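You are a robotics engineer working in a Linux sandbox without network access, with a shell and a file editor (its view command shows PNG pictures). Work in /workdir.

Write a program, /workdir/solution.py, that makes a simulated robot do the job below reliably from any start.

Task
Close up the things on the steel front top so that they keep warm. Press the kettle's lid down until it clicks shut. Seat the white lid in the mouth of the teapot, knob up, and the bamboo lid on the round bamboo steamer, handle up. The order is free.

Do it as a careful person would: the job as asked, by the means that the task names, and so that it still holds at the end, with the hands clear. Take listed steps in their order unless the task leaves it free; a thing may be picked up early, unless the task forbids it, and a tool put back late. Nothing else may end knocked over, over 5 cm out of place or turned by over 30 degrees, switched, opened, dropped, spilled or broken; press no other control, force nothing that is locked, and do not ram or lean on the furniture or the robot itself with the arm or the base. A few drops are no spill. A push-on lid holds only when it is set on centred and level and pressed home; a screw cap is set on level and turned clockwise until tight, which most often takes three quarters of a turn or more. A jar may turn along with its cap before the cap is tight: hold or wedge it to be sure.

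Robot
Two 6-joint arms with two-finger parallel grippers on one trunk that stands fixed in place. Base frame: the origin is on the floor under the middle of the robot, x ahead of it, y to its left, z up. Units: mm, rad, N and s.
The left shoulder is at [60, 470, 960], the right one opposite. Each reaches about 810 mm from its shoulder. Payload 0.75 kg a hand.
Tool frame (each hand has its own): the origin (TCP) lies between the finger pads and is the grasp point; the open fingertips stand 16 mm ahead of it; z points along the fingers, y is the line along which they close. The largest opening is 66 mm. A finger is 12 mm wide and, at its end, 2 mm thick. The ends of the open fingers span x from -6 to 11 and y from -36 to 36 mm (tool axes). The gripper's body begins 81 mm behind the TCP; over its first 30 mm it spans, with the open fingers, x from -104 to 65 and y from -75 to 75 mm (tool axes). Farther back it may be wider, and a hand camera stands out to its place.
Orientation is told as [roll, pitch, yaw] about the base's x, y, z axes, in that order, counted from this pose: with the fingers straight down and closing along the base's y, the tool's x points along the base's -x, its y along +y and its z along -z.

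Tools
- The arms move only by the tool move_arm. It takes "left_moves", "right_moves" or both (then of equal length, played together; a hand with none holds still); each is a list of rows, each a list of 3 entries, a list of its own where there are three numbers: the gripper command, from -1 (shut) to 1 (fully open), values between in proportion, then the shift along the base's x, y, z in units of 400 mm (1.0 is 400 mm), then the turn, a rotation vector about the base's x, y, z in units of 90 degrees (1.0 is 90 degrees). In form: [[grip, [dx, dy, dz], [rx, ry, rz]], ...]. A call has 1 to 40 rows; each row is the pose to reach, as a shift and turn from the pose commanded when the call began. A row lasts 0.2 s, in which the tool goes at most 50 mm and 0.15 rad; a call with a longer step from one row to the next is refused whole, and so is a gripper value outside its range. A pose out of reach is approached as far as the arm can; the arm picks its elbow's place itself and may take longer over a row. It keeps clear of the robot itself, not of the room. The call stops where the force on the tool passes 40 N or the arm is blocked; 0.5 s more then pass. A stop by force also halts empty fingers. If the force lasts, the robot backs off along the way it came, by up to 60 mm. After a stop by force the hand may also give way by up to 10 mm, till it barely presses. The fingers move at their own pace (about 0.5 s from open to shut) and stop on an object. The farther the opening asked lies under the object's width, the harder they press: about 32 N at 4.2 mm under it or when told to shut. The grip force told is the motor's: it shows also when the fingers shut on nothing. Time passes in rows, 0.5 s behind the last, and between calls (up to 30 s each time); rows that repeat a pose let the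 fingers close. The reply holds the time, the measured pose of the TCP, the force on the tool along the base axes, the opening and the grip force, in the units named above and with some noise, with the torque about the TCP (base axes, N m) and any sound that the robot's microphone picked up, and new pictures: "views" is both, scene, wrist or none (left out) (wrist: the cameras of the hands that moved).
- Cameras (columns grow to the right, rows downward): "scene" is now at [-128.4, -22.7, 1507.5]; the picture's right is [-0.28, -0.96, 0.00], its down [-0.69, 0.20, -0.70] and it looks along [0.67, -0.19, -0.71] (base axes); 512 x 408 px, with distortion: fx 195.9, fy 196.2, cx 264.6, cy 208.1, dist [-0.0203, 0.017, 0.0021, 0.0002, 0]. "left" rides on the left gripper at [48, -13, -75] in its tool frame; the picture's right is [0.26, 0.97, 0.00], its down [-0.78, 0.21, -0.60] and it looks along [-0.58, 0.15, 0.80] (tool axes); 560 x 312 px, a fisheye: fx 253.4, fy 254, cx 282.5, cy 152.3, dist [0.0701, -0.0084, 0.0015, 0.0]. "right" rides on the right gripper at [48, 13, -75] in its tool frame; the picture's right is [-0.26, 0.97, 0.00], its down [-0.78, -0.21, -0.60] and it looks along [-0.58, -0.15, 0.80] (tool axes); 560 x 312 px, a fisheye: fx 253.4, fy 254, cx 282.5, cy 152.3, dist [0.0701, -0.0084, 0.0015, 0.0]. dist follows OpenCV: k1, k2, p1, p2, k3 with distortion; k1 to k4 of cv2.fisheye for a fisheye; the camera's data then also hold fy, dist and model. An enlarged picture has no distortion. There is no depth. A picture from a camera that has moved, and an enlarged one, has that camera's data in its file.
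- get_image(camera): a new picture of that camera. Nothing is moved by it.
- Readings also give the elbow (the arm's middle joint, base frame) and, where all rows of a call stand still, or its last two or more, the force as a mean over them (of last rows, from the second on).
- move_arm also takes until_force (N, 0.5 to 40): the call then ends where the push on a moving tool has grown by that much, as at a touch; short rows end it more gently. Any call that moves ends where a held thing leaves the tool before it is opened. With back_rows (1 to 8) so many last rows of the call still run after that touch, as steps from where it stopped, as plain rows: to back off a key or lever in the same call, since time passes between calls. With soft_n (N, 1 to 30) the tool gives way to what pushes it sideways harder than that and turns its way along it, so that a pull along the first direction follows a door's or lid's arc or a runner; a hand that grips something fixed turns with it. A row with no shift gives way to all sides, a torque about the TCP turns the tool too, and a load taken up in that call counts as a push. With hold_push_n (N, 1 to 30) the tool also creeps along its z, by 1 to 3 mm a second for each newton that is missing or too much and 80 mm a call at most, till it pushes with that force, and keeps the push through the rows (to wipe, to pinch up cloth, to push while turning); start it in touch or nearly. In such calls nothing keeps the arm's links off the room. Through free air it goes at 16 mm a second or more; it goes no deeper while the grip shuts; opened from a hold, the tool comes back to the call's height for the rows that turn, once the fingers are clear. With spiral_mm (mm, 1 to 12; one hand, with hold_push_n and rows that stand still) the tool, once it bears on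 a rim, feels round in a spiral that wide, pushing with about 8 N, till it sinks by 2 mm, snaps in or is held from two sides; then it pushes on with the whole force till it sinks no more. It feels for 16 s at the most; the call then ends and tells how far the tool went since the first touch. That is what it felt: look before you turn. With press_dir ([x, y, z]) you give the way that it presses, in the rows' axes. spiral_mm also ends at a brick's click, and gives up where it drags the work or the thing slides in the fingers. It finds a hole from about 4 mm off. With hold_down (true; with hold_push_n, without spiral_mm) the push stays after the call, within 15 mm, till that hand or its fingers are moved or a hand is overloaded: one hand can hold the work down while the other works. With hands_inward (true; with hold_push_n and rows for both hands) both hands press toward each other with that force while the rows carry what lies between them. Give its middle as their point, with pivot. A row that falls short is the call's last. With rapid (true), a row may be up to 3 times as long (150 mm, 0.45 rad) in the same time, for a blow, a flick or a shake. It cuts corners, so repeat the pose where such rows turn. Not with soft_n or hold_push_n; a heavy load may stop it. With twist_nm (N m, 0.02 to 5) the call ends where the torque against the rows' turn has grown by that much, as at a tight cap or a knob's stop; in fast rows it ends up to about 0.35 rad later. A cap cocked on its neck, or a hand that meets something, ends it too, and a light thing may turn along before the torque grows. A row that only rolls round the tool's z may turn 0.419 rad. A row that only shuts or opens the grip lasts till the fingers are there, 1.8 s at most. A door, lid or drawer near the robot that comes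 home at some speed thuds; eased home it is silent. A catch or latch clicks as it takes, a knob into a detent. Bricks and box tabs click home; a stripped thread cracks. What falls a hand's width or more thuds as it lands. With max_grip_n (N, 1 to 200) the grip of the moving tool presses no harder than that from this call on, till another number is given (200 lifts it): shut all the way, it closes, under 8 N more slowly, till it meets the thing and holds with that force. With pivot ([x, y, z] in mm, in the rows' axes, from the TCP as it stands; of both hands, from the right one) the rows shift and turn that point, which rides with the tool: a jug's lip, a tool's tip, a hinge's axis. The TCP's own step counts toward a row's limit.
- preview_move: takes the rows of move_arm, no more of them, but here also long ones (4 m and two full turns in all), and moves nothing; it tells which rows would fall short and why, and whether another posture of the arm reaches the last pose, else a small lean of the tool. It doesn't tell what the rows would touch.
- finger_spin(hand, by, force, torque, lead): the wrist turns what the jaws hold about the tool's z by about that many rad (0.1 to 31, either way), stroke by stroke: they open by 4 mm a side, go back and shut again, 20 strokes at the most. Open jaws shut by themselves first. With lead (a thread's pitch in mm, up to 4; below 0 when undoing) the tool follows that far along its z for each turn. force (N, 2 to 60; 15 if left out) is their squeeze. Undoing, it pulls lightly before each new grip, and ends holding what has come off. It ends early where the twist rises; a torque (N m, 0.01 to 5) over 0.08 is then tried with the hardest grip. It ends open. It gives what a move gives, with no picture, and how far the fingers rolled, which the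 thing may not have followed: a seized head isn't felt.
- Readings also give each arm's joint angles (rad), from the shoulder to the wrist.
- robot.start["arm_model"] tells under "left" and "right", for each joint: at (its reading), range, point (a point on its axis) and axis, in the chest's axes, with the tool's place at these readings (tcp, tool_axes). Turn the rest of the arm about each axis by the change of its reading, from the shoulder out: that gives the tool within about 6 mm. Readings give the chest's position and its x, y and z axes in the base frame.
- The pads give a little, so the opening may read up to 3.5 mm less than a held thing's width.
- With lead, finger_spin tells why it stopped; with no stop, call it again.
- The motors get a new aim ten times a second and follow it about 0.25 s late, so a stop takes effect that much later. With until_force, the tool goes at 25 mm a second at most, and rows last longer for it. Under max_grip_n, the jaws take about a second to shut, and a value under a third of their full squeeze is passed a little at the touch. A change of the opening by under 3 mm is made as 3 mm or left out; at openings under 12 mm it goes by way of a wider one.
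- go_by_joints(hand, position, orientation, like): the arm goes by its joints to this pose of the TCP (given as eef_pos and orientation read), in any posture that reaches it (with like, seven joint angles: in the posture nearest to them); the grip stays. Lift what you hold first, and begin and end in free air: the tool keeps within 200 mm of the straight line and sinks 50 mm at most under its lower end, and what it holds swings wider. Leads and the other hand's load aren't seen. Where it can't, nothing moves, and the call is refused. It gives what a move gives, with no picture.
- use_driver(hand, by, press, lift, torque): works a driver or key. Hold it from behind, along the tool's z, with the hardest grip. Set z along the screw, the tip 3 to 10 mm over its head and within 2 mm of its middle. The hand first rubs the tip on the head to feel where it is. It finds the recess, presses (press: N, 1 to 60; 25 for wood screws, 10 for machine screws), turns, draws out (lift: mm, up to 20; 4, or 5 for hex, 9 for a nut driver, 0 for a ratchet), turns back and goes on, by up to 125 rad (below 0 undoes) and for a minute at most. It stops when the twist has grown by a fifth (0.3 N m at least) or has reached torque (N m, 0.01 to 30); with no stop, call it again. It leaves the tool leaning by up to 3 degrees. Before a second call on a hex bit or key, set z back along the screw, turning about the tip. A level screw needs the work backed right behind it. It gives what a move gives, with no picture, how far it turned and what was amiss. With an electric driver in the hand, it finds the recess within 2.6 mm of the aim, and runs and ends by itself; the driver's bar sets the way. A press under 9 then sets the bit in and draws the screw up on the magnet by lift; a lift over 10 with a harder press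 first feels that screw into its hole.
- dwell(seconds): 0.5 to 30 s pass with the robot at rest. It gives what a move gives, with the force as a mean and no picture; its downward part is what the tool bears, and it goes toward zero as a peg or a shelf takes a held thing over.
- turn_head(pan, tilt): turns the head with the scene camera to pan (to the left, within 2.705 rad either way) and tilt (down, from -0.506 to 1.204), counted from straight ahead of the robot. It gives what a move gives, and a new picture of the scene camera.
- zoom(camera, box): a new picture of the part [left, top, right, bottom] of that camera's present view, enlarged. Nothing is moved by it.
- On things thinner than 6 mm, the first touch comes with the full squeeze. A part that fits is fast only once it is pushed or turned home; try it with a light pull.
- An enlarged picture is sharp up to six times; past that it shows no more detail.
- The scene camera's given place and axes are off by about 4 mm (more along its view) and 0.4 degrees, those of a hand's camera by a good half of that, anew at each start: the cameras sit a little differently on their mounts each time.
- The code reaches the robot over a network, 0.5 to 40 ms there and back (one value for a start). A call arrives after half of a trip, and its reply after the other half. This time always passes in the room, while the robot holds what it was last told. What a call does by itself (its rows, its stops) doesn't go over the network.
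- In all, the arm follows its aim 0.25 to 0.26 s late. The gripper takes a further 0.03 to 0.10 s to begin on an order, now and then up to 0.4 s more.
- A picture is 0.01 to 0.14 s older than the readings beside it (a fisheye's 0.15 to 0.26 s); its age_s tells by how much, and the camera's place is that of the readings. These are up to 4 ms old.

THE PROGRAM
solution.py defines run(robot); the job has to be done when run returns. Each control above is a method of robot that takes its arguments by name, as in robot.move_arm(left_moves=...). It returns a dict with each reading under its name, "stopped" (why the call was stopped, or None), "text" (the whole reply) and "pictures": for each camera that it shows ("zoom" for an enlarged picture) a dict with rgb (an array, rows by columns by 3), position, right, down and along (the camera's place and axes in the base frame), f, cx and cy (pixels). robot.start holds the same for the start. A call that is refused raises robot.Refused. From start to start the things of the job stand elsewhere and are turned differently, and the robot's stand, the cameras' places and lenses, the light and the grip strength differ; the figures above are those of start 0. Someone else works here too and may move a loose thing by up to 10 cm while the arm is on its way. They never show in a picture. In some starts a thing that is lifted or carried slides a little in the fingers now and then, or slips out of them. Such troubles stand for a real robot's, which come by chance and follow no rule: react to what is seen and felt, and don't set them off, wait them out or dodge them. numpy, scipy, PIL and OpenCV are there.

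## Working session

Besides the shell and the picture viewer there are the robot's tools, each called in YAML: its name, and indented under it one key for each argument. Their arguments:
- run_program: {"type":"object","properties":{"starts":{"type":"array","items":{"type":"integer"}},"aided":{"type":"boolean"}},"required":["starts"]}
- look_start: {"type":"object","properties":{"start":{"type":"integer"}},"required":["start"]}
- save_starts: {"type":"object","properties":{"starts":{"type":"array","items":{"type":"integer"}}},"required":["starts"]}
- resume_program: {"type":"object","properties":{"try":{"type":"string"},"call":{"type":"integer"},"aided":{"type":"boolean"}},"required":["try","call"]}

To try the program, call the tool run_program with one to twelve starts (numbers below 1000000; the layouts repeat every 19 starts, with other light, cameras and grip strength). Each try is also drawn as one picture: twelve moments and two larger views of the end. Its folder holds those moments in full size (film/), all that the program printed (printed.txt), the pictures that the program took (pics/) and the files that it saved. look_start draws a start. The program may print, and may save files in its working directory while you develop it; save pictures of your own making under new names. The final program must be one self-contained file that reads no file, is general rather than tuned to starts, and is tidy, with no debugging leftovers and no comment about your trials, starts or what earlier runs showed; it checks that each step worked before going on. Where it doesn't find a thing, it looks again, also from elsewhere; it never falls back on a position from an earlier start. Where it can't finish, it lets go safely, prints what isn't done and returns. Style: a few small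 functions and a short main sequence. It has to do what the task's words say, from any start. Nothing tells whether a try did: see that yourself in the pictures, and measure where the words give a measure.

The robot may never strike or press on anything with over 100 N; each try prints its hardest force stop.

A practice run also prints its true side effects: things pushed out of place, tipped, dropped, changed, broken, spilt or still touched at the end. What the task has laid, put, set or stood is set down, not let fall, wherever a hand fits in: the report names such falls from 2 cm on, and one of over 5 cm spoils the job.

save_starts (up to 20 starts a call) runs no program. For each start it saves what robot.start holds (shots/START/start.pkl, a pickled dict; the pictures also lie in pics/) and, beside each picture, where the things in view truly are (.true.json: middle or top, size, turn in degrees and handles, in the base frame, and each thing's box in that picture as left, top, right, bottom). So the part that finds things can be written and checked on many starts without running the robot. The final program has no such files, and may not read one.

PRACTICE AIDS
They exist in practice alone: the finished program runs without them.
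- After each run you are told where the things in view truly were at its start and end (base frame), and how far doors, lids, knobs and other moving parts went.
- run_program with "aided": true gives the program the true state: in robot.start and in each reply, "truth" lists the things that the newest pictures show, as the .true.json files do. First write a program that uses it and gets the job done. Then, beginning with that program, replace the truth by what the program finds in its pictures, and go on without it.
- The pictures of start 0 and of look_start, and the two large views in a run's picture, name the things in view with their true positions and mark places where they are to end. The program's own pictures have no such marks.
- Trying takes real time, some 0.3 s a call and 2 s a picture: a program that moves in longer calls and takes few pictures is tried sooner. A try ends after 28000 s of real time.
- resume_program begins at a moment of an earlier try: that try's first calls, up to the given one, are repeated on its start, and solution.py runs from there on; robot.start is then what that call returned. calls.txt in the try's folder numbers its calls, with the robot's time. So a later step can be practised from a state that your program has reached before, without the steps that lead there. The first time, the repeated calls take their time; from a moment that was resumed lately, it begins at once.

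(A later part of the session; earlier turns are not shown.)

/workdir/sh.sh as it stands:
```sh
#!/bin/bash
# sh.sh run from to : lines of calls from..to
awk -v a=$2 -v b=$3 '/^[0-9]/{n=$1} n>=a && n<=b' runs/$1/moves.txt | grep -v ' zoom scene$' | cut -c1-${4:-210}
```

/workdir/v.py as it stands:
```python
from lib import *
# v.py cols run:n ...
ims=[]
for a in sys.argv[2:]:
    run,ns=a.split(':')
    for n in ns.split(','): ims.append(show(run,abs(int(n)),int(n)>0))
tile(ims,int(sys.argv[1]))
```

```bash
cd /workdir && ./sh.sh 018_start108 12 75 200 | grep -v turned | head -90
```

```text
12 turn pan=-0.1 tilt=0.8
   # c013 teapot [537.8 148.8 804.5] lean [-0.3 -0.5] m0.78 off guess [-12.2  -6.2   4.5]
   # c014 teapot lid [413.8 207.2 811.9] lean [-0.4 -0.4] m0.90 off guess [-6.2 -2.8 11.9]
15 move L n20 d[ 51.1 -287.7 -108.5] -> [ 341.2 231.4 1041.9] [ 1 -46 -16] F[-2 0 5] w65.9
16 move L n17 d[ 2.3 0.3 -157.5] -> [342.2 236. 883.2] [ 1 -45 -16] F[-5 9 4] w65.9
17 get_ left
   # c017 teapot lid [412.3 207.2 795.3] lean [ 1.2 -0.4] m0.77 off guess [-11.1  -3.8  -4.7]
   # miss [ 68.6 -28.5 -32.5]
18 move L n13 d[ 55.9 -25.2 -19.7] -> [400.8 206.5 864.9] [ 0 -46 -15] F[1 0 5] w44.9
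19 get_ left
   # c019 teapot lid [413.6 207.4 796.7] lean [ 0.9 -0.5] m0.83 off guess [1.4 0.2 1.4]
   # miss [ 11.1   1.1 -12.8]
20 move L n12 d[ 11.1 1.1 -12.8] -> [411. 208.7 852.6] [ 1 -45 -15] F[0 1 4] w44.9
21 get_ left
   # c021 teapot lid [414.1 207.5 796.5] lean [ 0.8 -0.4] m0.85 off guess [ 0.5  0.1 -0.1]
   # miss [ 1.4 -1.  -0.7]
22 move L n6 d[ -0.2 0.1 -11.6] -> [410.4 207.3 839.6] [ 1 -45 -16] F[1 1 4] w44.9
   # miss [1.8 0.5 0.3]
23 move [teapot lid [420, 199, 820]/0] L n4 d[0. 0. 0.] -> [410.5 207.2 839.6] [ 1 -45 -16] F[1 0 5] w18.7
24 move [teapot lid [550, 147, 962]/1] L n25 d[129.5 -56.6 150.8] -> [542.5 151.8 983.9] [ 0 -44 -15] F[ 4 -2 4] w18.7
25 move [teapot lid [549, 147, 960]/1] R n29 d[ 130.5 550.3 -127.1] -> [ 415. 28.9 1017.1] [ -1 -42 52] F[-13 -17 -5] w65.9
26 get_ right
   # c026 teapot [538.6 130.  787.8] lean [1.9 1.5] m0.56 off guess [ -3.8 -20.  -12.2]
27 zoom right
   # c027 teapot [540.  130.1 790.6] lean [0.4 0.8] m0.64 off guess [1.4 0.1 2.9]
28 zoom right
   # c028 teapot lid [549.7 138.6 931.9] lean [1.8 1.2] m0.53 off guess [8.7 7.4 3.6]
   # c028 teapot lid [552.9 143.8 890.7] lean [2.3 1. ] m0.49 off guess [ 11.9  12.5 -37.5]
   # c028 teapot [540.  130.  790.7] lean [0.3 0.8] m0.61 off guess [ 0.  -0.1  0. ]
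   # off [ 12.3  12.3 -10.2] lean [-0.2  1.9 -0. ] TRUE [ 9.  7. 31.] tilt 1
29 move [teapot lid [537, 137, 993]/1] L n16 d[-13.4 -12.1 27.9] -> [ 528.5 141.2 1013.6] [ 1 -46 -16] F[-6 5 0] w18.7
30 zoom right
   # c030 teapot lid [537.4 127.8 911.4] lean [-5.4 -2.8] m0.29 off guess [-2.7 -5.5 -9. ]
   # c030 teapot lid [558.4 147.3 885.6] lean [2.6 2.6] m0.55 off guess [ 18.3  14.  -34.8]
   # c030 teapot [539.8 130.2 790.5] lean [0.5 0.9] m0.66 off guess [-0.2  0.2 -0.2]
   # off [ 17.8  15.7 -15. ] lean [-1.8  2.1 -0. ] TRUE [-3. -3. 64.] tilt 1
31 move [teapot lid [518, 122, 1028]/4] L n17 d[-18.8 -16.3 32.9] -> [ 509. 125.7 1048. ] [ 5 -48 -18] F[ 2 -1 5] w18.7
32 zoom right
   # c032 teapot lid [531.9 131.5 906.4] lean [ 4.4 -1.6] m0.34 off guess [ -8.3  -1.3 -13.6]
   # c032 teapot lid [552.3 143.9 890.6] lean [2.9 1.1] m0.59 off guess [ 12.1  11.  -29.4]
   # c032 teapot [539.7 130.2 790.5] lean [0.5 0.9] m0.67 off guess [-0.1  0.   0. ]
   # off [ 11.7  12.2 -10.1] lean [-0.2  2.4 -0. ] TRUE [-22. -18.  99.] tilt 4
33 move [teapot lid [506, 108, 1057]/6] L n16 d[-13. -11.9 27.9] -> [ 495.9 111.3 1076.2] [ 6 -50 -19] F[0 1 4] w18.7
34 zoom right
   # c034 teapot lid [538.2 121.7 907.1] lean [-1.4  5.5] m0.34 off guess [ -2.5  -7.9 -11.6]
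   # c034 teapot lid [553.8 141.4 890.7] lean [1.1 3.1] m0.58 off guess [ 13.1  11.8 -28.1]
   # c034 teapot [539.7 130.3 790.2] lean [0.5 0.8] m0.69 off guess [ 0.1  0.1 -0.3]
   # off [13.2  9.7 -9.8] lean [-2.2  0.6  0. ] TRUE [-34. -32. 128.] tilt 6
35 move [teapot lid [504, 113, 1105]/8] L n16 d[-13.3 -10.6 27.5] -> [ 492.4 115.5 1122.8] [ 7 -52 -17] F[ 6 7 15] w18.7
36 zoom right
   # c036 teapot lid [555.2 137.5 932.7] lean [-3.2 -0.4] m0.13 off guess [ 4.6 -9.5 -4.6]
   # c036 teapot lid [552.  143.9 891.2] lean [3.  1.2] m0.56 off guess [  1.4  -3.1 -46.2]
   # c036 teapot [539.7 130.4 790.5] lean [0.5 0.8] m0.72 off guess [-0.   0.1  0.2]
   # off [11.4 12.1 -9.5] lean [-0.4  2.5 -0. ] TRUE [-36. -27. 176.] tilt 8
37 move [teapot lid [481, 91, 1122]/9] L n16 d[-12.7 -12. 27.3] -> [ 469.4 91.9 1142.9] [ 9 -53 -21] F[ 0 0 12] w18.7
38 zoom right
   # c038 teapot lid [536.9 120.2 909.3] lean [-2.6  4.8] m0.33 off guess [ 6.3 -0.4 -2. ]
   # c038 teapot lid [543.9 130.1 894. ] lean [8.3 5.4] m0.51 off guess [ 13.3   9.5 -17.3]
   # c038 teapot [539.8 130.5 790.3] lean [0.6 0.8] m0.72 off guess [ 0.   0.1 -0.1]
   # off [ 3.1 -1.9 -6.8] lean [-4.6  7.8 -0.1] TRUE [-59. -49. 193.] tilt 9
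39 move [teapot lid [476, 88, 1137]/18] L n15 d[-7.8 -0.7 24.3] -> [ 462.7 87.6 1155. ] [ 25 -56 -34] F[0 0 5] w18.7
40 zoom right
   # c040 teapot lid [535.7 130.4 893. ] lean [-2.4  0.7] m0.52 off guess [ -6.3   1.7 -13. ]
   # c040 teapot lid [554.  141.8 891.1] lean [1.3 3.4] m0.56 off guess [ 12.   13.1 -15. ]
   # c040 teapot [539.7 130.5 790.5] lean [0.5 0.8] m0.71 off guess [-0.1 -0.   0.2]
   # off [13.5  9.9 -9.7] lean [-2.6  0.8  0. ] TRUE [-64. -52. 208.] tilt 18
41 move [teapot lid [463, 79, 1164]/21] L n16 d[-13.7 -11.2 27.5] -> [ 449.3 76.6 1181.5] [ 30 -56 -38] F[-1 2 4] w18.7
42 zoom right
   # c042 teapot lid [544.1 135.2 897.8] lean [2.4 3. ] m0.44 off guess [  3.    2.8 -19.8]
   # c042 teapot lid [545.1 131.8 893.1] lean [8.1 5.3] m0.59 off guess [  4.   -0.6 -24.4]
   # c042 teapot [539.6 130.6 790.5] lean [0.6 0.8] m0.69 off guess [-0.   0.1 -0. ]
   # off [ 4.5 -0.2 -7.8] lean [-4.5  7.6 -0.1] TRUE [-77. -61. 235.] tilt 21
43 move [teapot lid [457, 70, 1165]/20] R n17 d[-94.1 -91.7 77.3] -> [ 396.2 2.4 1048.9] [ 0 -42 52] F[-11 -15 -6] w65.9 ['stopped in row 7 (right hand): the force on the tool passed its limit at 40 N
44 get_ right
   # c044 teapot [546.  137.2 794.3] lean [-0.   0.2] m0.69 off guess [  3.6 -12.7  -5.7]
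45 zoom right
   # c045 teapot [538.7 130.  789.6] lean [0.5 0.8] m0.71 off guess [-7.3 -7.2 -4.6]
46 move [teapot lid [534, 125, 963]/2] L n21 d[ 87. 54. -191.1] -> [526.7 129.5 993.5] [ -2 -45 -13] F[-11 10 -2] w18.7
47 move [teapot lid [534, 124, 964]/1] R n12 d[ 17.1 10.1 -21.8] -> [ 418.5 13.7 1036.1] [ 0 -45 51] F[2 1 7] w65.9
48 get_ right
   # c048 teapot [539.7 129.6 789.7] lean [0.2 0.7] m0.54 off guess [  1.   -0.4 -10.3]
49 zoom right
   # c049 teapot [539.7 130.1 790. ] lean [0.3 0.7] m0.68 off guess [-0.1  0.5  0.3]
50 zoom right
   # c050 teapot lid [538.5 118.5 933.6] lean [1.3 1.7] m0.56 off guess [ 8.4 -9.8 -6.2]
   # c050 teapot [539.7 130.2 790. ] lean [0.4 0.7] m0.68 off guess [ 0.1  0.1 -0. ]
   # off [ -2.1 -13.5  32.9] lean [-1.   0.9 -0. ] TRUE [ -6. -16.  35.] tilt 1
51 move [teapot lid [538, 135, 952]/1] L n14 d[ 2. 13.3 -15.6] -> [530.9 139.9 982.6] [ -2 -46 -13] F[ 1 -1 5] w18.7
52 zoom right
   # c052 teapot lid [542.3 129.2 922.1] lean [1.  2.1] m0.55 off guess [-0.5  0.4 -0.6]
```

```bash
cd /workdir && grep -E "\[teapot lid|RESULT|stopp" runs/018_start111/moves.txt | cut -c1-250
```

```text
9 move L n17 d[ -0. -0. -55.] -> [ 466.7 320.3 1023.2] [ 0 -35 3] F[-5 1 -3] w0.0 until_force=14 ['stopped in row 10 (left hand): the force on the tool changed by as much as was asked; the commanded pose now l']
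   # RESULT True
16 move [teapot lid [392, 5, 820]/0] L n17 d[ 3.3 1.8 -157.6] -> [313.2 129.2 882.5] [ 1 -45 -15] F[-2 7 2] w66.1
   # RESULT False
33 move [teapot lid [392, 4, 820]/0] L n4 d[0. 0. 0.] -> [378.5 3.4 841.7] [ 0 -45 -15] F[ 0 -4 5] w18.2
34 move [teapot lid [535, 95, 959]/2] L n27 d[145.7 90.6 148.7] -> [524.3 93.5 986.9] [ 0 -45 -15] F[ 2 -3 6] w18.2
35 move [teapot lid [534, 95, 957]/2] R n27 d[ 110.5 497.6 -127.2] -> [ 396.8 -24.2 1018.8] [ 0 -42 51] F[-11 -12 -4] w66.1
37 zoom [teapot lid [534, 95, 956]/2] right
39 move [teapot lid [542, 91, 947]/0] L n13 d[ 6.4 -3.7 -10.1] -> [530.3 90.5 975. ] [ -2 -47 -14] F[-4 6 0] w18.2
41 move [teapot lid [541, 91, 929]/1] L n11 d[ -0. -0. -22.8] -> [529.5 90.6 956.9] [ -2 -47 -14] F[ 1 -2 7] w18.2
46 move [teapot lid [554, 85, 958]/2] L n14 d[13.5 -8.2 33.5] -> [543.7 83.6 986.1] [ 0 -45 -15] F[-5 7 0] w18.2
47 move [teapot lid [554, 84, 957]/3] R n16 d[111. 80.6 -73.9] -> [ 411.9 -33.3 1022.4] [ 0 -43 49] F[-6 -9 -1] w66.1
51 move [teapot lid [543, 91, 948]/1] L n14 d[-13.1 5.9 -11.8] -> [530.8 90.4 975.6] [ -1 -47 -14] F[ 2 -2 5] w18.2
53 move [teapot lid [540, 90, 943]/1] L n12 d[-2.8 -0.8 -2.6] -> [528.4 89.7 974.2] [ -2 -47 -14] F[ 1 -2 6] w18.2
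55 move [teapot lid [539, 88, 929]/0] L n10 d[ -0. -0. -18.5] -> [527.7 87.6 959.8] [ -2 -48 -14] F[ 0 -1 8] w18.2
59 zoom [teapot lid [539, 87, 929]/0] right
60 move [teapot lid [552, 85, 945]/4] L n13 d[14.7 -4. 30.6] -> [542.3 83.5 983.5] [ 0 -44 -15] F[ 1 -2 6] w18.2
61 move [teapot lid [551, 85, 944]/4] R n15 d[100.7 84.5 -71.8] -> [ 415.2 -28.4 1024.5] [ 0 -43 48] F[-3 -5 2] w66.1
64 zoom [teapot lid [551, 85, 943]/4] right
65 move [teapot lid [543, 90, 948]/1] L n13 d[-10.9 6.5 1.3] -> [530.8 89.5 984.7] [ -1 -49 -14] F[-4 4 2] w18.2
67 move [teapot lid [542, 91, 947]/1] L n12 d[-3.7 -0.4 -1.9] -> [529.1 91. 984. ] [ -1 -49 -14] F[0 0 4] w18.2
69 move [teapot lid [538, 89, 945]/1] L n12 d[-2.3 -1.6 -1.6] -> [525.1 88.4 982.3] [ -1 -49 -14] F[0 2 3] w18.2
71 move [teapot lid [539, 87, 929]/0] L n10 d[ -0. -0. -20.8] -> [526. 86.8 965.5] [ -1 -49 -14] F[ 2 -2 7] w18.2
77 move [teapot lid [388, -16, 821]/177] L n23 d[-147.5 -83.4 15. ] -> [ 437.4 34.5 1004.9] [ -1 -49 -13] F[0 0 0] w0.0 ['stopped in row 12 (left hand): the held thing left the tool; the commanded pose is now the measured one']
78 move [teapot lid [387, -15, 820]/180] L n23 d[ -58.9 -31.1 -151.2] -> [379.4 9.2 860.6] [ 0 -46 -15] F[-5 11 3] w0.0
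80 move [teapot lid [387, -13, 821]/174] L n12 d[-0.6 3.9 -3. ] -> [379.5 4.4 855.6] [ 0 -45 -15] F[ 1 -3 6] w0.0
81 move [teapot lid [389, -10, 822]/162] L n9 d[ -1. -1. -15.9] -> [384.6 3.3 853.6] [ 0 -47 -15] F[-2 12 16] w0.0
82 move [teapot lid [386, -17, 820]/179] L n4 d[0. 0. 0.] -> [381.7 -2.3 855.3] [ -2 -47 -14] F[-2 5 14] w45.2
   # RESULT False
   # RESULT False
   # RESULT False
   # RESULT False
   # RESULT False
   # RESULT False
   # RESULT False
   # RESULT False
   # RESULT False
   # RESULT True
```

```bash
cd /workdir && export OMP_NUM_THREADS=1 && ./sh.sh 018_start111 35 76 170 | grep -v turned; python3 v.py 3 018_start108:-28,28,30 018_start111:-42,42,56
```

```text
35 move [teapot lid [534, 95, 957]/2] R n27 d[ 110.5 497.6 -127.2] -> [ 396.8 -24.2 1018.8] [ 0 -42 51] F[-11 -12 -4] w66.1
36 get_ right
   # c036 teapot [540.4  84.5 794.6] lean [-1.6  2. ] m0.63 off guess [13.8 -8.9 -5.4]
37 zoom [teapot lid [534, 95, 956]/2] right
   # c037 teapot [541.3  85.  794.2] lean [-1.8  2.3] m0.61 off guess [ 0.9  0.5 -0.4]
38 zoom right
   # c038 teapot lid [529.7  94.9 932. ] lean [0.3 0.7] m0.54 off guess [-10.7  10.9  -6.1]
   # c038 teapot lid [529.7  94.8 932.1] lean [0.2 0.7] m0.55 off guess [-10.7  10.9  -6. ]
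   # c038 teapot [541.3  85.  794.2] lean [-1.8  2.3] m0.63 off guess [ 0.  -0.1 -0.1]
   # off [-7.4  4.3 28. ] lean [ 1.6  2.  -0. ] TRUE [-6.  5. 27.] tilt 2
39 move [teapot lid [542, 91, 947]/0] L n13 d[ 6.4 -3.7 -10.1] -> [530.3 90.5 975. ] [ -2 -47 -14] F[-4 6 0] w18.2
40 zoom right
   # c040 teapot lid [538.7  90.8 923.3] lean [-2.   2.4] m0.57 off guess [ 1.8 -0.   3.1]
   # c040 teapot [541.2  84.8 794.1] lean [-1.8  2.3] m0.64 off guess [-0.1 -0.1 -0.1]
   # off [ 1.6  0.8 18.8] lean [-0.1 -0.2  0. ] TRUE [ 2.  1. 18.] tilt 0
41 move [teapot lid [541, 91, 929]/1] L n11 d[ -0. -0. -22.8] -> [529.5 90.6 956.9] [ -2 -47 -14] F[ 1 -2 7] w18.2
42 zoom right
   # c042 teapot lid [535.3  86.8 906.2] lean [-0.5  3.3] m0.34 off guess [-2.6 -4.1  0.9]
   # c042 teapot lid [543.4  92.6 902.3] lean [-3.7  3.1] m0.34 off guess [ 5.4  1.8 -2.9]
   # c042 teapot [541.1  84.8 794.3] lean [-1.7  2.3] m0.50 off guess [-0.2 -0.1  0.2]
   # off [ 5.5  3.5 -2.4] lean [-0.8 -2.   0.1] TRUE [1. 1. 0.] tilt 1
43 move R n17 d[-97.2 -87.7 75.6] -> [ 303.4 -110.3 1101. ] [ 0 -44 50] F[2 1 7] w66.1
44 get_ right
   # c044 teapot [540.9  82.1 796.7] lean [1.2 0.9] m0.42 off guess [ 14.3 -11.3  -3.3]
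45 zoom right
   # c045 teapot [545.4  81.7 795.1] lean [-1.9  2.4] m0.37 off guess [ 4.5 -0.4 -1.6]
46 move [teapot lid [554, 85, 958]/2] L n14 d[13.5 -8.2 33.5] -> [543.7 83.6 986.1] [ 0 -45 -15] F[-5 7 0] w18.2
47 move [teapot lid [554, 84, 957]/3] R n16 d[111. 80.6 -73.9] -> [ 411.9 -33.3 1022.4] [ 0 -43 49] F[-6 -9 -1] w66.1
48 get_ right
   # c048 teapot [538.7  83.4 791.4] lean [-0.4  2.6] m0.54 off guess [-6.7  1.7 -8.6]
49 zoom right
   # c049 teapot [540.5  84.  793. ] lean [-1.7  2.4] m0.65 off guess [1.9 0.6 1.5]
50 zoom right
   # c050 teapot lid [548.4  84.3 932.7] lean [0.4 0.6] m0.55 off guess [ 9.1 -0.4 -1.4]
   # c050 teapot [540.6  83.9 793. ] lean [-1.7  2.3] m0.62 off guess [ 0.  -0.1  0.1]
   # off [12.1 -5.3 28.8] lean [ 1.7  2.2 -0. ] TRUE [14. -6. 28.] tilt 3
51 move [teapot lid [543, 91, 948]/1] L n14 d[-13.1 5.9 -11.8] -> [530.8 90.4 975.6] [ -1 -47 -14] F[ 2 -2 5] w18.2
52 zoom right
   # c052 teapot lid [539.5  90.1 923.7] lean [-2.5  2.1] m0.59 off guess [2.6 0.  1.5]
   # c052 teapot [540.6  84.  793.2] lean [-1.7  2.4] m0.62 off guess [0.  0.  0.2]
   # off [ 2.9  0.7 20. ] lean [ 0.3 -0.8  0. ] TRUE [ 3.  1. 19.] tilt 1
53 move [teapot lid [540, 90, 943]/1] L n12 d[-2.8 -0.8 -2.6] -> [528.4 89.7 974.2] [ -2 -47 -14] F[ 1 -2 6] w18.2
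54 zoom right
   # c054 teapot lid [537.1  89.  918.2] lean [-2.   2.8] m0.55 off guess [ 0.  -0.4 -4.1]
   # c054 teapot [540.5  83.8 793.3] lean [-1.7  2.4] m0.63 off guess [-0.1 -0.1  0.1]
   # off [ 0.3 -0.  14.5] lean [-0.4 -0.3 -0. ] TRUE [ 0.  0. 14.] tilt 1
55 move [teapot lid [539, 88, 929]/0] L n10 d[ -0. -0. -18.5] -> [527.7 87.6 959.8] [ -2 -48 -14] F[ 0 -1 8] w18.2
56 zoom right
   # c056 teapot lid [537.8  87.3 903.7] lean [-1.5  2.6] m0.38 off guess [ 1.4  0.4 -0.1]
   # c056 teapot lid [538.1  87.6 903.4] lean [-1.6  2.5] m0.38 off guess [ 1.8  0.7 -0.3]
   # c056 teapot [540.6  83.8 793.4] lean [-1.7  2.4] m0.56 off guess [ 0.1 -0.   0.1]
   # off [ 0.8 -0.8 -0.4] lean [-0.1  0.1 -0. ] TRUE [-1. -2.  0.] tilt 0
57 move R n16 d[-99.7 -83. 72. ] -> [ 313.3 -113.1 1098.9] [ 0 -44 49] F[ 0 -2 4] w66.1
58 get_ right
   # c058 teapot [542.7  83.8 794.6] lean [-0.3 -0.4] m0.49 off guess [-2.6  2.1 -5.4]
59 zoom [teapot lid [539, 87, 929]/0] right
   # c059 teapot [544.8  83.  794.6] lean [-2.4  0.4] m0.41 off guess [ 2.  -0.8 -0.1]
60 move [teapot lid [552, 85, 945]/4] L n13 d[14.7 -4. 30.6] -> [542.3 83.5 983.5] [ 0 -44 -15] F[ 1 -2 6] w18.2
61 move [teapot lid [551, 85, 944]/4] R n15 d[100.7 84.5 -71.8] -> [ 415.2 -28.4 1024.5] [ 0 -43 48] F[-3 -5 2] w66.1
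62 get_ right
   # c062 teapot [539.6  82.7 793. ] lean [-1.1  2.3] m0.57 off guess [-5.2 -0.3 -7. ]
63 zoom right
   # c063 teapot [540.8  83.3 793.3] lean [-1.7  2.4] m0.58 off guess [1.2 0.6 0.3]
64 zoom [teapot lid [551, 85, 943]/4] right
   # c064 teapot lid [545.5  83.1 919.9] lean [2.3 0.7] m0.56 off guess [  6.    0.5 -13.2]
   # c064 teapot [540.8  83.3 793.3] lean [-1.7  2.4] m0.63 off guess [ 0. -0. -0.]
   # off [ 8.4 -5.4 15.8] lean [ 1.6  4.  -0.1] TRUE [11. -5. 14.] tilt 4
65 move [teapot lid [543, 90, 948]/1] L n13 d[-10.9 6.5 1.3] -> [530.8 89.5 984.7] [ -1 -49 -14] F[-4 4 2] w18.2
66 zoom right
   # c066 teapot lid [540.8  89.2 922.9] lean [-2.5  2.3] m0.60 off guess [4.4 1.1 1.9]
   # c066 teapot [540.8  83.4 793.2] lean [-1.6  2.4] m0.61 off guess [-0.   0.1 -0.1]
   # off [ 3.8  0.4 19.3] lean [ 0.1 -0.9  0. ] TRUE [ 3.  0. 19.] tilt 1
67 move [teapot lid [542, 91, 947]/1] L n12 d[-3.7 -0.4 -1.9] -> [529.1 91. 984. ] [ -1 -49 -14] F[0 0 4] w18.2
68 zoom right
   # c068 teapot lid [539.3  90.6 922.5] lean [-2.7  2.4] m0.61 off guess [ 0.2 -0.1  0.3]
   # c068 teapot [540.7  83.5 793.1] lean [-1.6  2.5] m0.63 off guess [-0.1  0.1 -0.1]
   # off [ 2.3  1.5 19.1] lean [ 0.1 -1.1  0. ] TRUE [ 2.  1. 18.] tilt 1
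69 move [teapot lid [538, 89, 945]/1] L n12 d[-2.3 -1.6 -1.6] -> [525.1 88.4 982.3] [ -1 -49 -14] F[0 2 3] w18.2
70 zoom right
   # c070 teapot lid [536.1  88.1 920.4] lean [-2.8  2.2] m0.57 off guess [ 0.8  0.1 -0.5]
   # c070 teapot [540.7  83.4 793.2] lean [-1.7  2.5] m0.62 off guess [ 0.1 -0.1  0.1]
   # off [-1.  -0.8 16.8] lean [ 0.3 -1.2  0.1] TRUE [-2. -1. 16.] tilt 1
71 move [teapot lid [539, 87, 929]/0] L n10 d[ -0. -0. -20.8] -> [526. 86.8 965.5] [ -1 -49 -14] F[ 2 -2 7] w18.2
72 zoom right
   # c072 teapot lid [535.9  85.5 904.3] lean [-1.6  2.1] m0.42 off guess [-1.  -1.   0.8]
   # c072 teapot lid [534.   84.4 904.1] lean [0.8 3.2] m0.40 off guess [-3.  -2.1  0.5]
   # c072 teapot [540.6  83.4 793.3] lean [-1.7  2.5] m0.59 off guess [-0.1  0.   0.1]
   # off [-3.5 -3.9  0.3] lean [-0.7  2.4 -0.1] TRUE [-1. -3.  0.] tilt 0
73 move [teapot [540, 93, 859]/0] R n17 d[-103.3 -87.1 69.9] -> [ 310.1 -116.3 1098.4] [ 0 -43 49] F[1 1 5] w66.1
74 get_ right
   # c074 teapot [543.2  82.2 795.1] lean [-1.6  0.2] m0.50 off guess [-1.6 -0.8 -4.9]
75 zoom right
   # c075 teapot [545.4  83.1 794.3] lean [-3.1  0.3] m0.41 off guess [ 2.2  0.8 -0.8]
76 move R n24 d[ -20.1 -403.7 51.6] -> [ 291.7 -519.1 1148.2] [ 0 -9 0] F[ 7 -4 9] w66.1
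```

View /workdir/m.png

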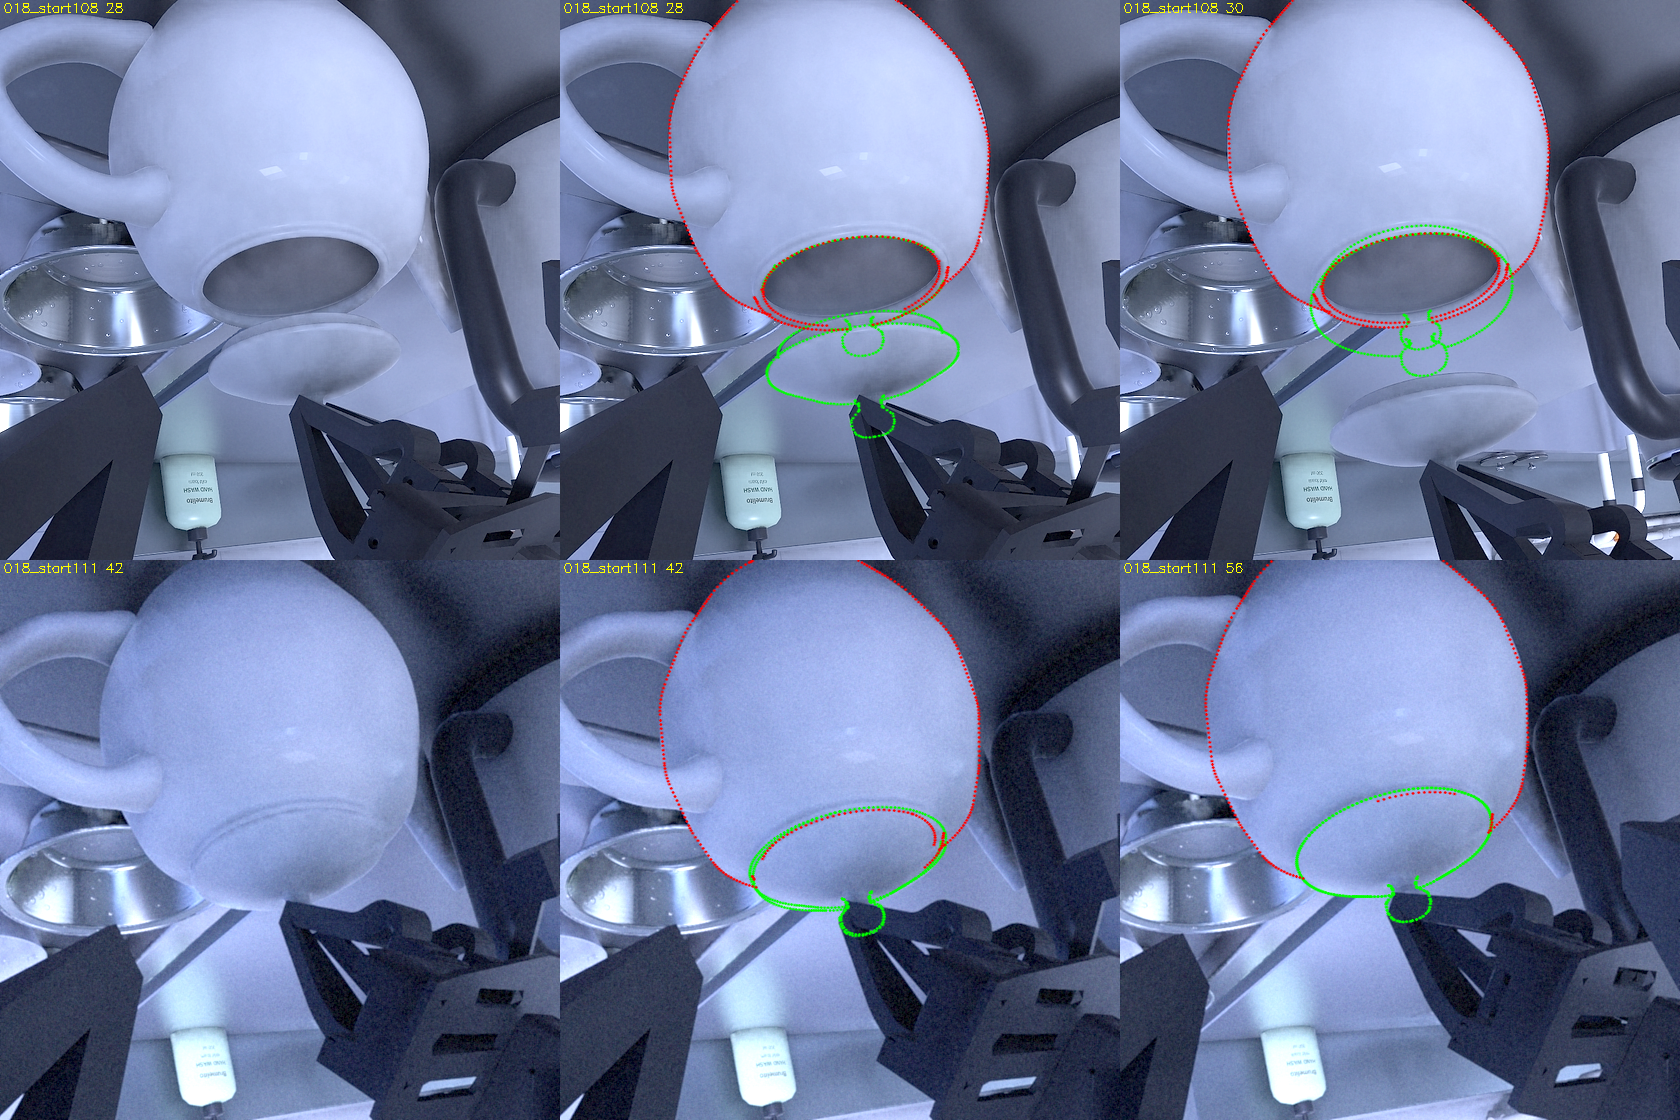

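```bash
cd /workdir && cat g4.py; for f in runs/01*/moves.txt; do grep -B1 -H "held thing left" $f | grep -v '^--' | sed 's/runs\///; s/\/moves.txt//' | cut -c1-170; done
```

```text
from lib import *
import os,glob,time
from multiprocessing import Pool
def sessions(run):
    L=LOG(run); F=FITS(run); out=[]; last=None; done=set()
    for f in F:
        if f[1] in('teapot','bamboo steamer') and L[f[0]][0]=='zoom' and L[f[0]][1]['camera']!='scene' and f[0] not in done:
            n=f[0]; done.add(n); lids=[g for g in F if g[0]==n and 'lid' in g[1]]
            if not lids: continue
            if ONLY and ONLY not in f[1]: continue
            v=RV(run,n); lid=Thing(SH[lids[-1][1]],lids[-1][5],lids[-1][6]); ves=Thing(SH[f[1]],f[5],f[6])
            if last and last[0]==f[1] and n-last[1]<6: ves=last[2]
            else:
                ves=seek(v,scatter(ves,(15,15,15,3),30),15,(15,15,15,3),behind=[lid])
                lid=seek(v,scatter(lid,(15,15,15,8),40),20,(10,10,10,4),behind=[ves])
            ves=seek(v,[ves],5,(3,3,2,.3),behind=[lid])
            lid=seek(v,scatter(lid,(6,6,6,4),12),8,(6,6,6,3),behind=[ves]); last=f[1],n,ves
            a,b=truth(L,n,lids[-1][1]),truth(L,n,f[1])
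            T=np.array(a['centre'])-b['centre']-([0,-4,-59.5] if f[1]=='teapot' else [0,0,-35.5])
            out.append(dict(run=run,n=n,vname=f[1],lname=lids[-1][1],ves=(ves.place,ves.axes,ves.match),lid=(lid.place,lid.axes,lid.match),T=T,tilt=a['tilt'],eye=v.eye))
    return out
def report(D,each=False):
    import itertools
    for name in ('teapot','bamboo steamer'):
        E=[]
        for run,ds in itertools.groupby([d for d in D if d['vname']==name],lambda d:d['run']):
            es=[]
            for d in ds:
                ves=Thing(SH[name],*d['ves']); lid=Thing(SH[d['lname']],*d['lid'])
                e=ves.local(lid.at(0,0,20 if name=='teapot' else 25.5))-d['T']; u=unit((ves.place-d['eye'])*[1,1,0])
                es.append([e@u,e@np.cross(UP,u),e[2],np.degrees(np.linalg.norm(swing(lid.axes[:,2],ves.axes[:,2])))-d['tilt'],ves.match*100,lid.match*100])
                if each: print('    ',d['n'],np.array(es[-1]),d['T'])
            es=np.array(es); E.append(np.median(es,0)); print(name,run,len(es),'med',np.median(es,0),'sd',es.std(0)[:4],'min',es.min(0)[4:])
        if E: print('ALL',np.mean(E,0).round(2).tolist(),np.std(E,0).round(2).tolist())
ONLY=os.environ.get('ONLY')
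if __name__=='__main__':
    runs=sys.argv[2:]; t=time.time()
    with Pool(2) as p: D=sum(p.map(sessions,runs,1),[])
    report(D); pickle.dump(D,open(sys.argv[1],'wb')); print(time.time()-t,len(D))
011_start3-98 move R n4 d[0. 0. 0.] -> [ 540.5 -427.7 858.9] [ 0 -20 -12] F[-3 0 4] w7.3
011_start3:99 move [steamer lid [553, -429, 826]/0] R n16 d[ 0. 0. 93.6] -> [ 554.4 -428.7 945.1] [ 1 -22 -13] F[9 2 4] w0.0 ['stopped in row 8 (right hand): the held thi
012_start4-30 move [teapot lid [404, 67, 820]/0] L n4 d[0. 0. 0.] -> [405.8 84.2 840. ] [ 0 -33 -15] F[-3 8 3] w18.8
012_start4:31 move [teapot lid [414, 60, 820]/0] L n21 d[ 0. 0. 156.6] -> [416.5 77.1 906. ] [ -2 -34 -13] F[0 0 0] w0.0 ['stopped in row 7 (left hand): the held thing le
012_start4-78 move [steamer lid [422, -461, 826]/0] R n4 d[0. 0. 0.] -> [ 423.2 -458.5 860.4] [ 0 -20 0] F[ 2 -1 8] w7.1
012_start4:79 move [steamer lid [435, -460, 826]/0] R n15 d[ 0. 0. 101.8] -> [ 437.1 -460.3 915.8] [ 0 -23 0] F[-1 0 0] w0.0 ['stopped in row 5 (right hand): the held thi
012_start4-98 move [steamer lid [435, -461, 826]/0] R n4 d[0. 0. 0.] -> [ 436.7 -457.7 861.2] [ 0 -20 -4] F[ 4 -1 8] w7.1
012_start4:99 move [steamer lid [451, -451, 826]/0] R n15 d[ 0. 0. 100.9] -> [ 452.1 -459. 966.5] [ 1 -23 -4] F[-2 -1 -2] w0.0 ['stopped in row 8 (right hand): the held t
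012_start4-119 move [steamer lid [452, -450, 926]/1] R n15 d[ 0. 0. 102.1] -> [ 452.3 -448.5 960.6] [ 0 -19 -8] F[ 4 -1 4] w7.1
012_start4:120 move [steamer lid [506, -352, 864]/29] [bamboo steamer [529, -187, 836]/0] R n26 d[ 80.9 254.9 1.6] -> [ 515.6 -270.9 997. ] [ 1 -24 18] F[-7 -4 -4] w0.0 [
013_start2-29 move [teapot lid [420, 149, 820]/0] L n4 d[0. 0. 0.] -> [413.7 151.7 846.1] [ 0 -34 -15] F[ 2 -3 6] w18.7
013_start2:30 move [teapot lid [433, 147, 820]/0] L n21 d[ 0. 0. 144.7] -> [427.6 146.2 924.9] [ -1 -36 -13] F[ 1 -2 2] w0.0 ['stopped in row 8 (left hand): the held thin
013_start2-115 move [steamer lid [426, -399, 826]/0] R n4 d[0. 0. 0.] -> [ 426.4 -398.6 858.7] [ -1 -20 84] F[-2 -1 6] w7.5
013_start2:116 move [steamer lid [430, -405, 826]/0] R n16 d[ 0. 0. 98.1] -> [ 440.3 -402.8 944.4] [ -3 -20 85] F[-2 -1 -2] w0.0 ['stopped in row 7 (right hand): the held
013_start2-   # off [ 1.5  0.7 19.7] lean [-0.1  0.5 -0. ] TRUE [ 1.  1. 20.] tilt 1
013_start2:194 move [steamer lid [461, -136, 889]/0] R n12 d[-1.5 -0.7 -3.2] -> [ 456. -134.1 939.6] [ 0 -20 39] F[-4 -4 -1] w0.0 ['stopped in row 10 (right hand): the he
014_start5-23 move L n4 d[0. 0. 0.] -> [381.4 -10.7 845.3] [ 0 -43 -15] F[ 1 -4 5] w18.6
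014_start5:24 move [teapot lid [395, -12, 820]/0] L n25 d[148.9 52.9 145.2] -> [390.8 -18.2 986.1] [ -1 -43 -13] F[-4 11 -3] w0.0 ['stopped in row 8 (left hand): the held
015_start7-55 move [steamer lid [475, -448, 826]/0] R n4 d[0. 0. 0.] -> [ 473.7 -447.7 858.5] [ 0 -19 24] F[ 1 -1 6] w7.3
015_start7:56 move [steamer lid [487, -328, 854]/21] [bamboo steamer [460, -139, 836]/0] R n30 d[-21.4 305. 98.3] -> [ 474.8 -262. 989.7] [ -2 -23 34] F[-4 -2 -2] w0.0 ['
015_start7-75 move [bamboo steamer [459, -138, 836]/0] R n4 d[0. 0. 0.] -> [ 486. -339.2 880.5] [ 21 -30 34] F[ 6 -1 7] w7.4
015_start7:76 move [steamer lid [496, -337, 826]/0] R n24 d[-34.1 197.8 76.3] -> [ 489.7 -300.5 979.5] [ -2 -22 46] F[-1 -1 -1] w0.0 ['heard: thud', 'stopped in row 9 (ri
018_start108-117 move [steamer lid [451, -378, 826]/0] R n4 d[0. 0. 0.] -> [ 450.8 -379.5 857. ] [ 0 -20 24] F[-1 0 4] w7.4
018_start108:118 move [steamer lid [488, -263, 864]/29] [bamboo steamer [427, -111, 836]/0] R n28 d[-21.8 277.4 99.8] -> [ 451.3 -191.6 989.4] [ -2 -24 39] F[2 2 2] w0.0 
018_start111-76 move R n24 d[ -20.1 -403.7 51.6] -> [ 291.7 -519.1 1148.2] [ 0 -9 0] F[ 7 -4 9] w66.1
018_start111:77 move [teapot lid [388, -16, 821]/177] L n23 d[-147.5 -83.4 15. ] -> [ 437.4 34.5 1004.9] [ -1 -49 -13] F[0 0 0] w0.0 ['stopped in row 12 (left hand): the 
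```

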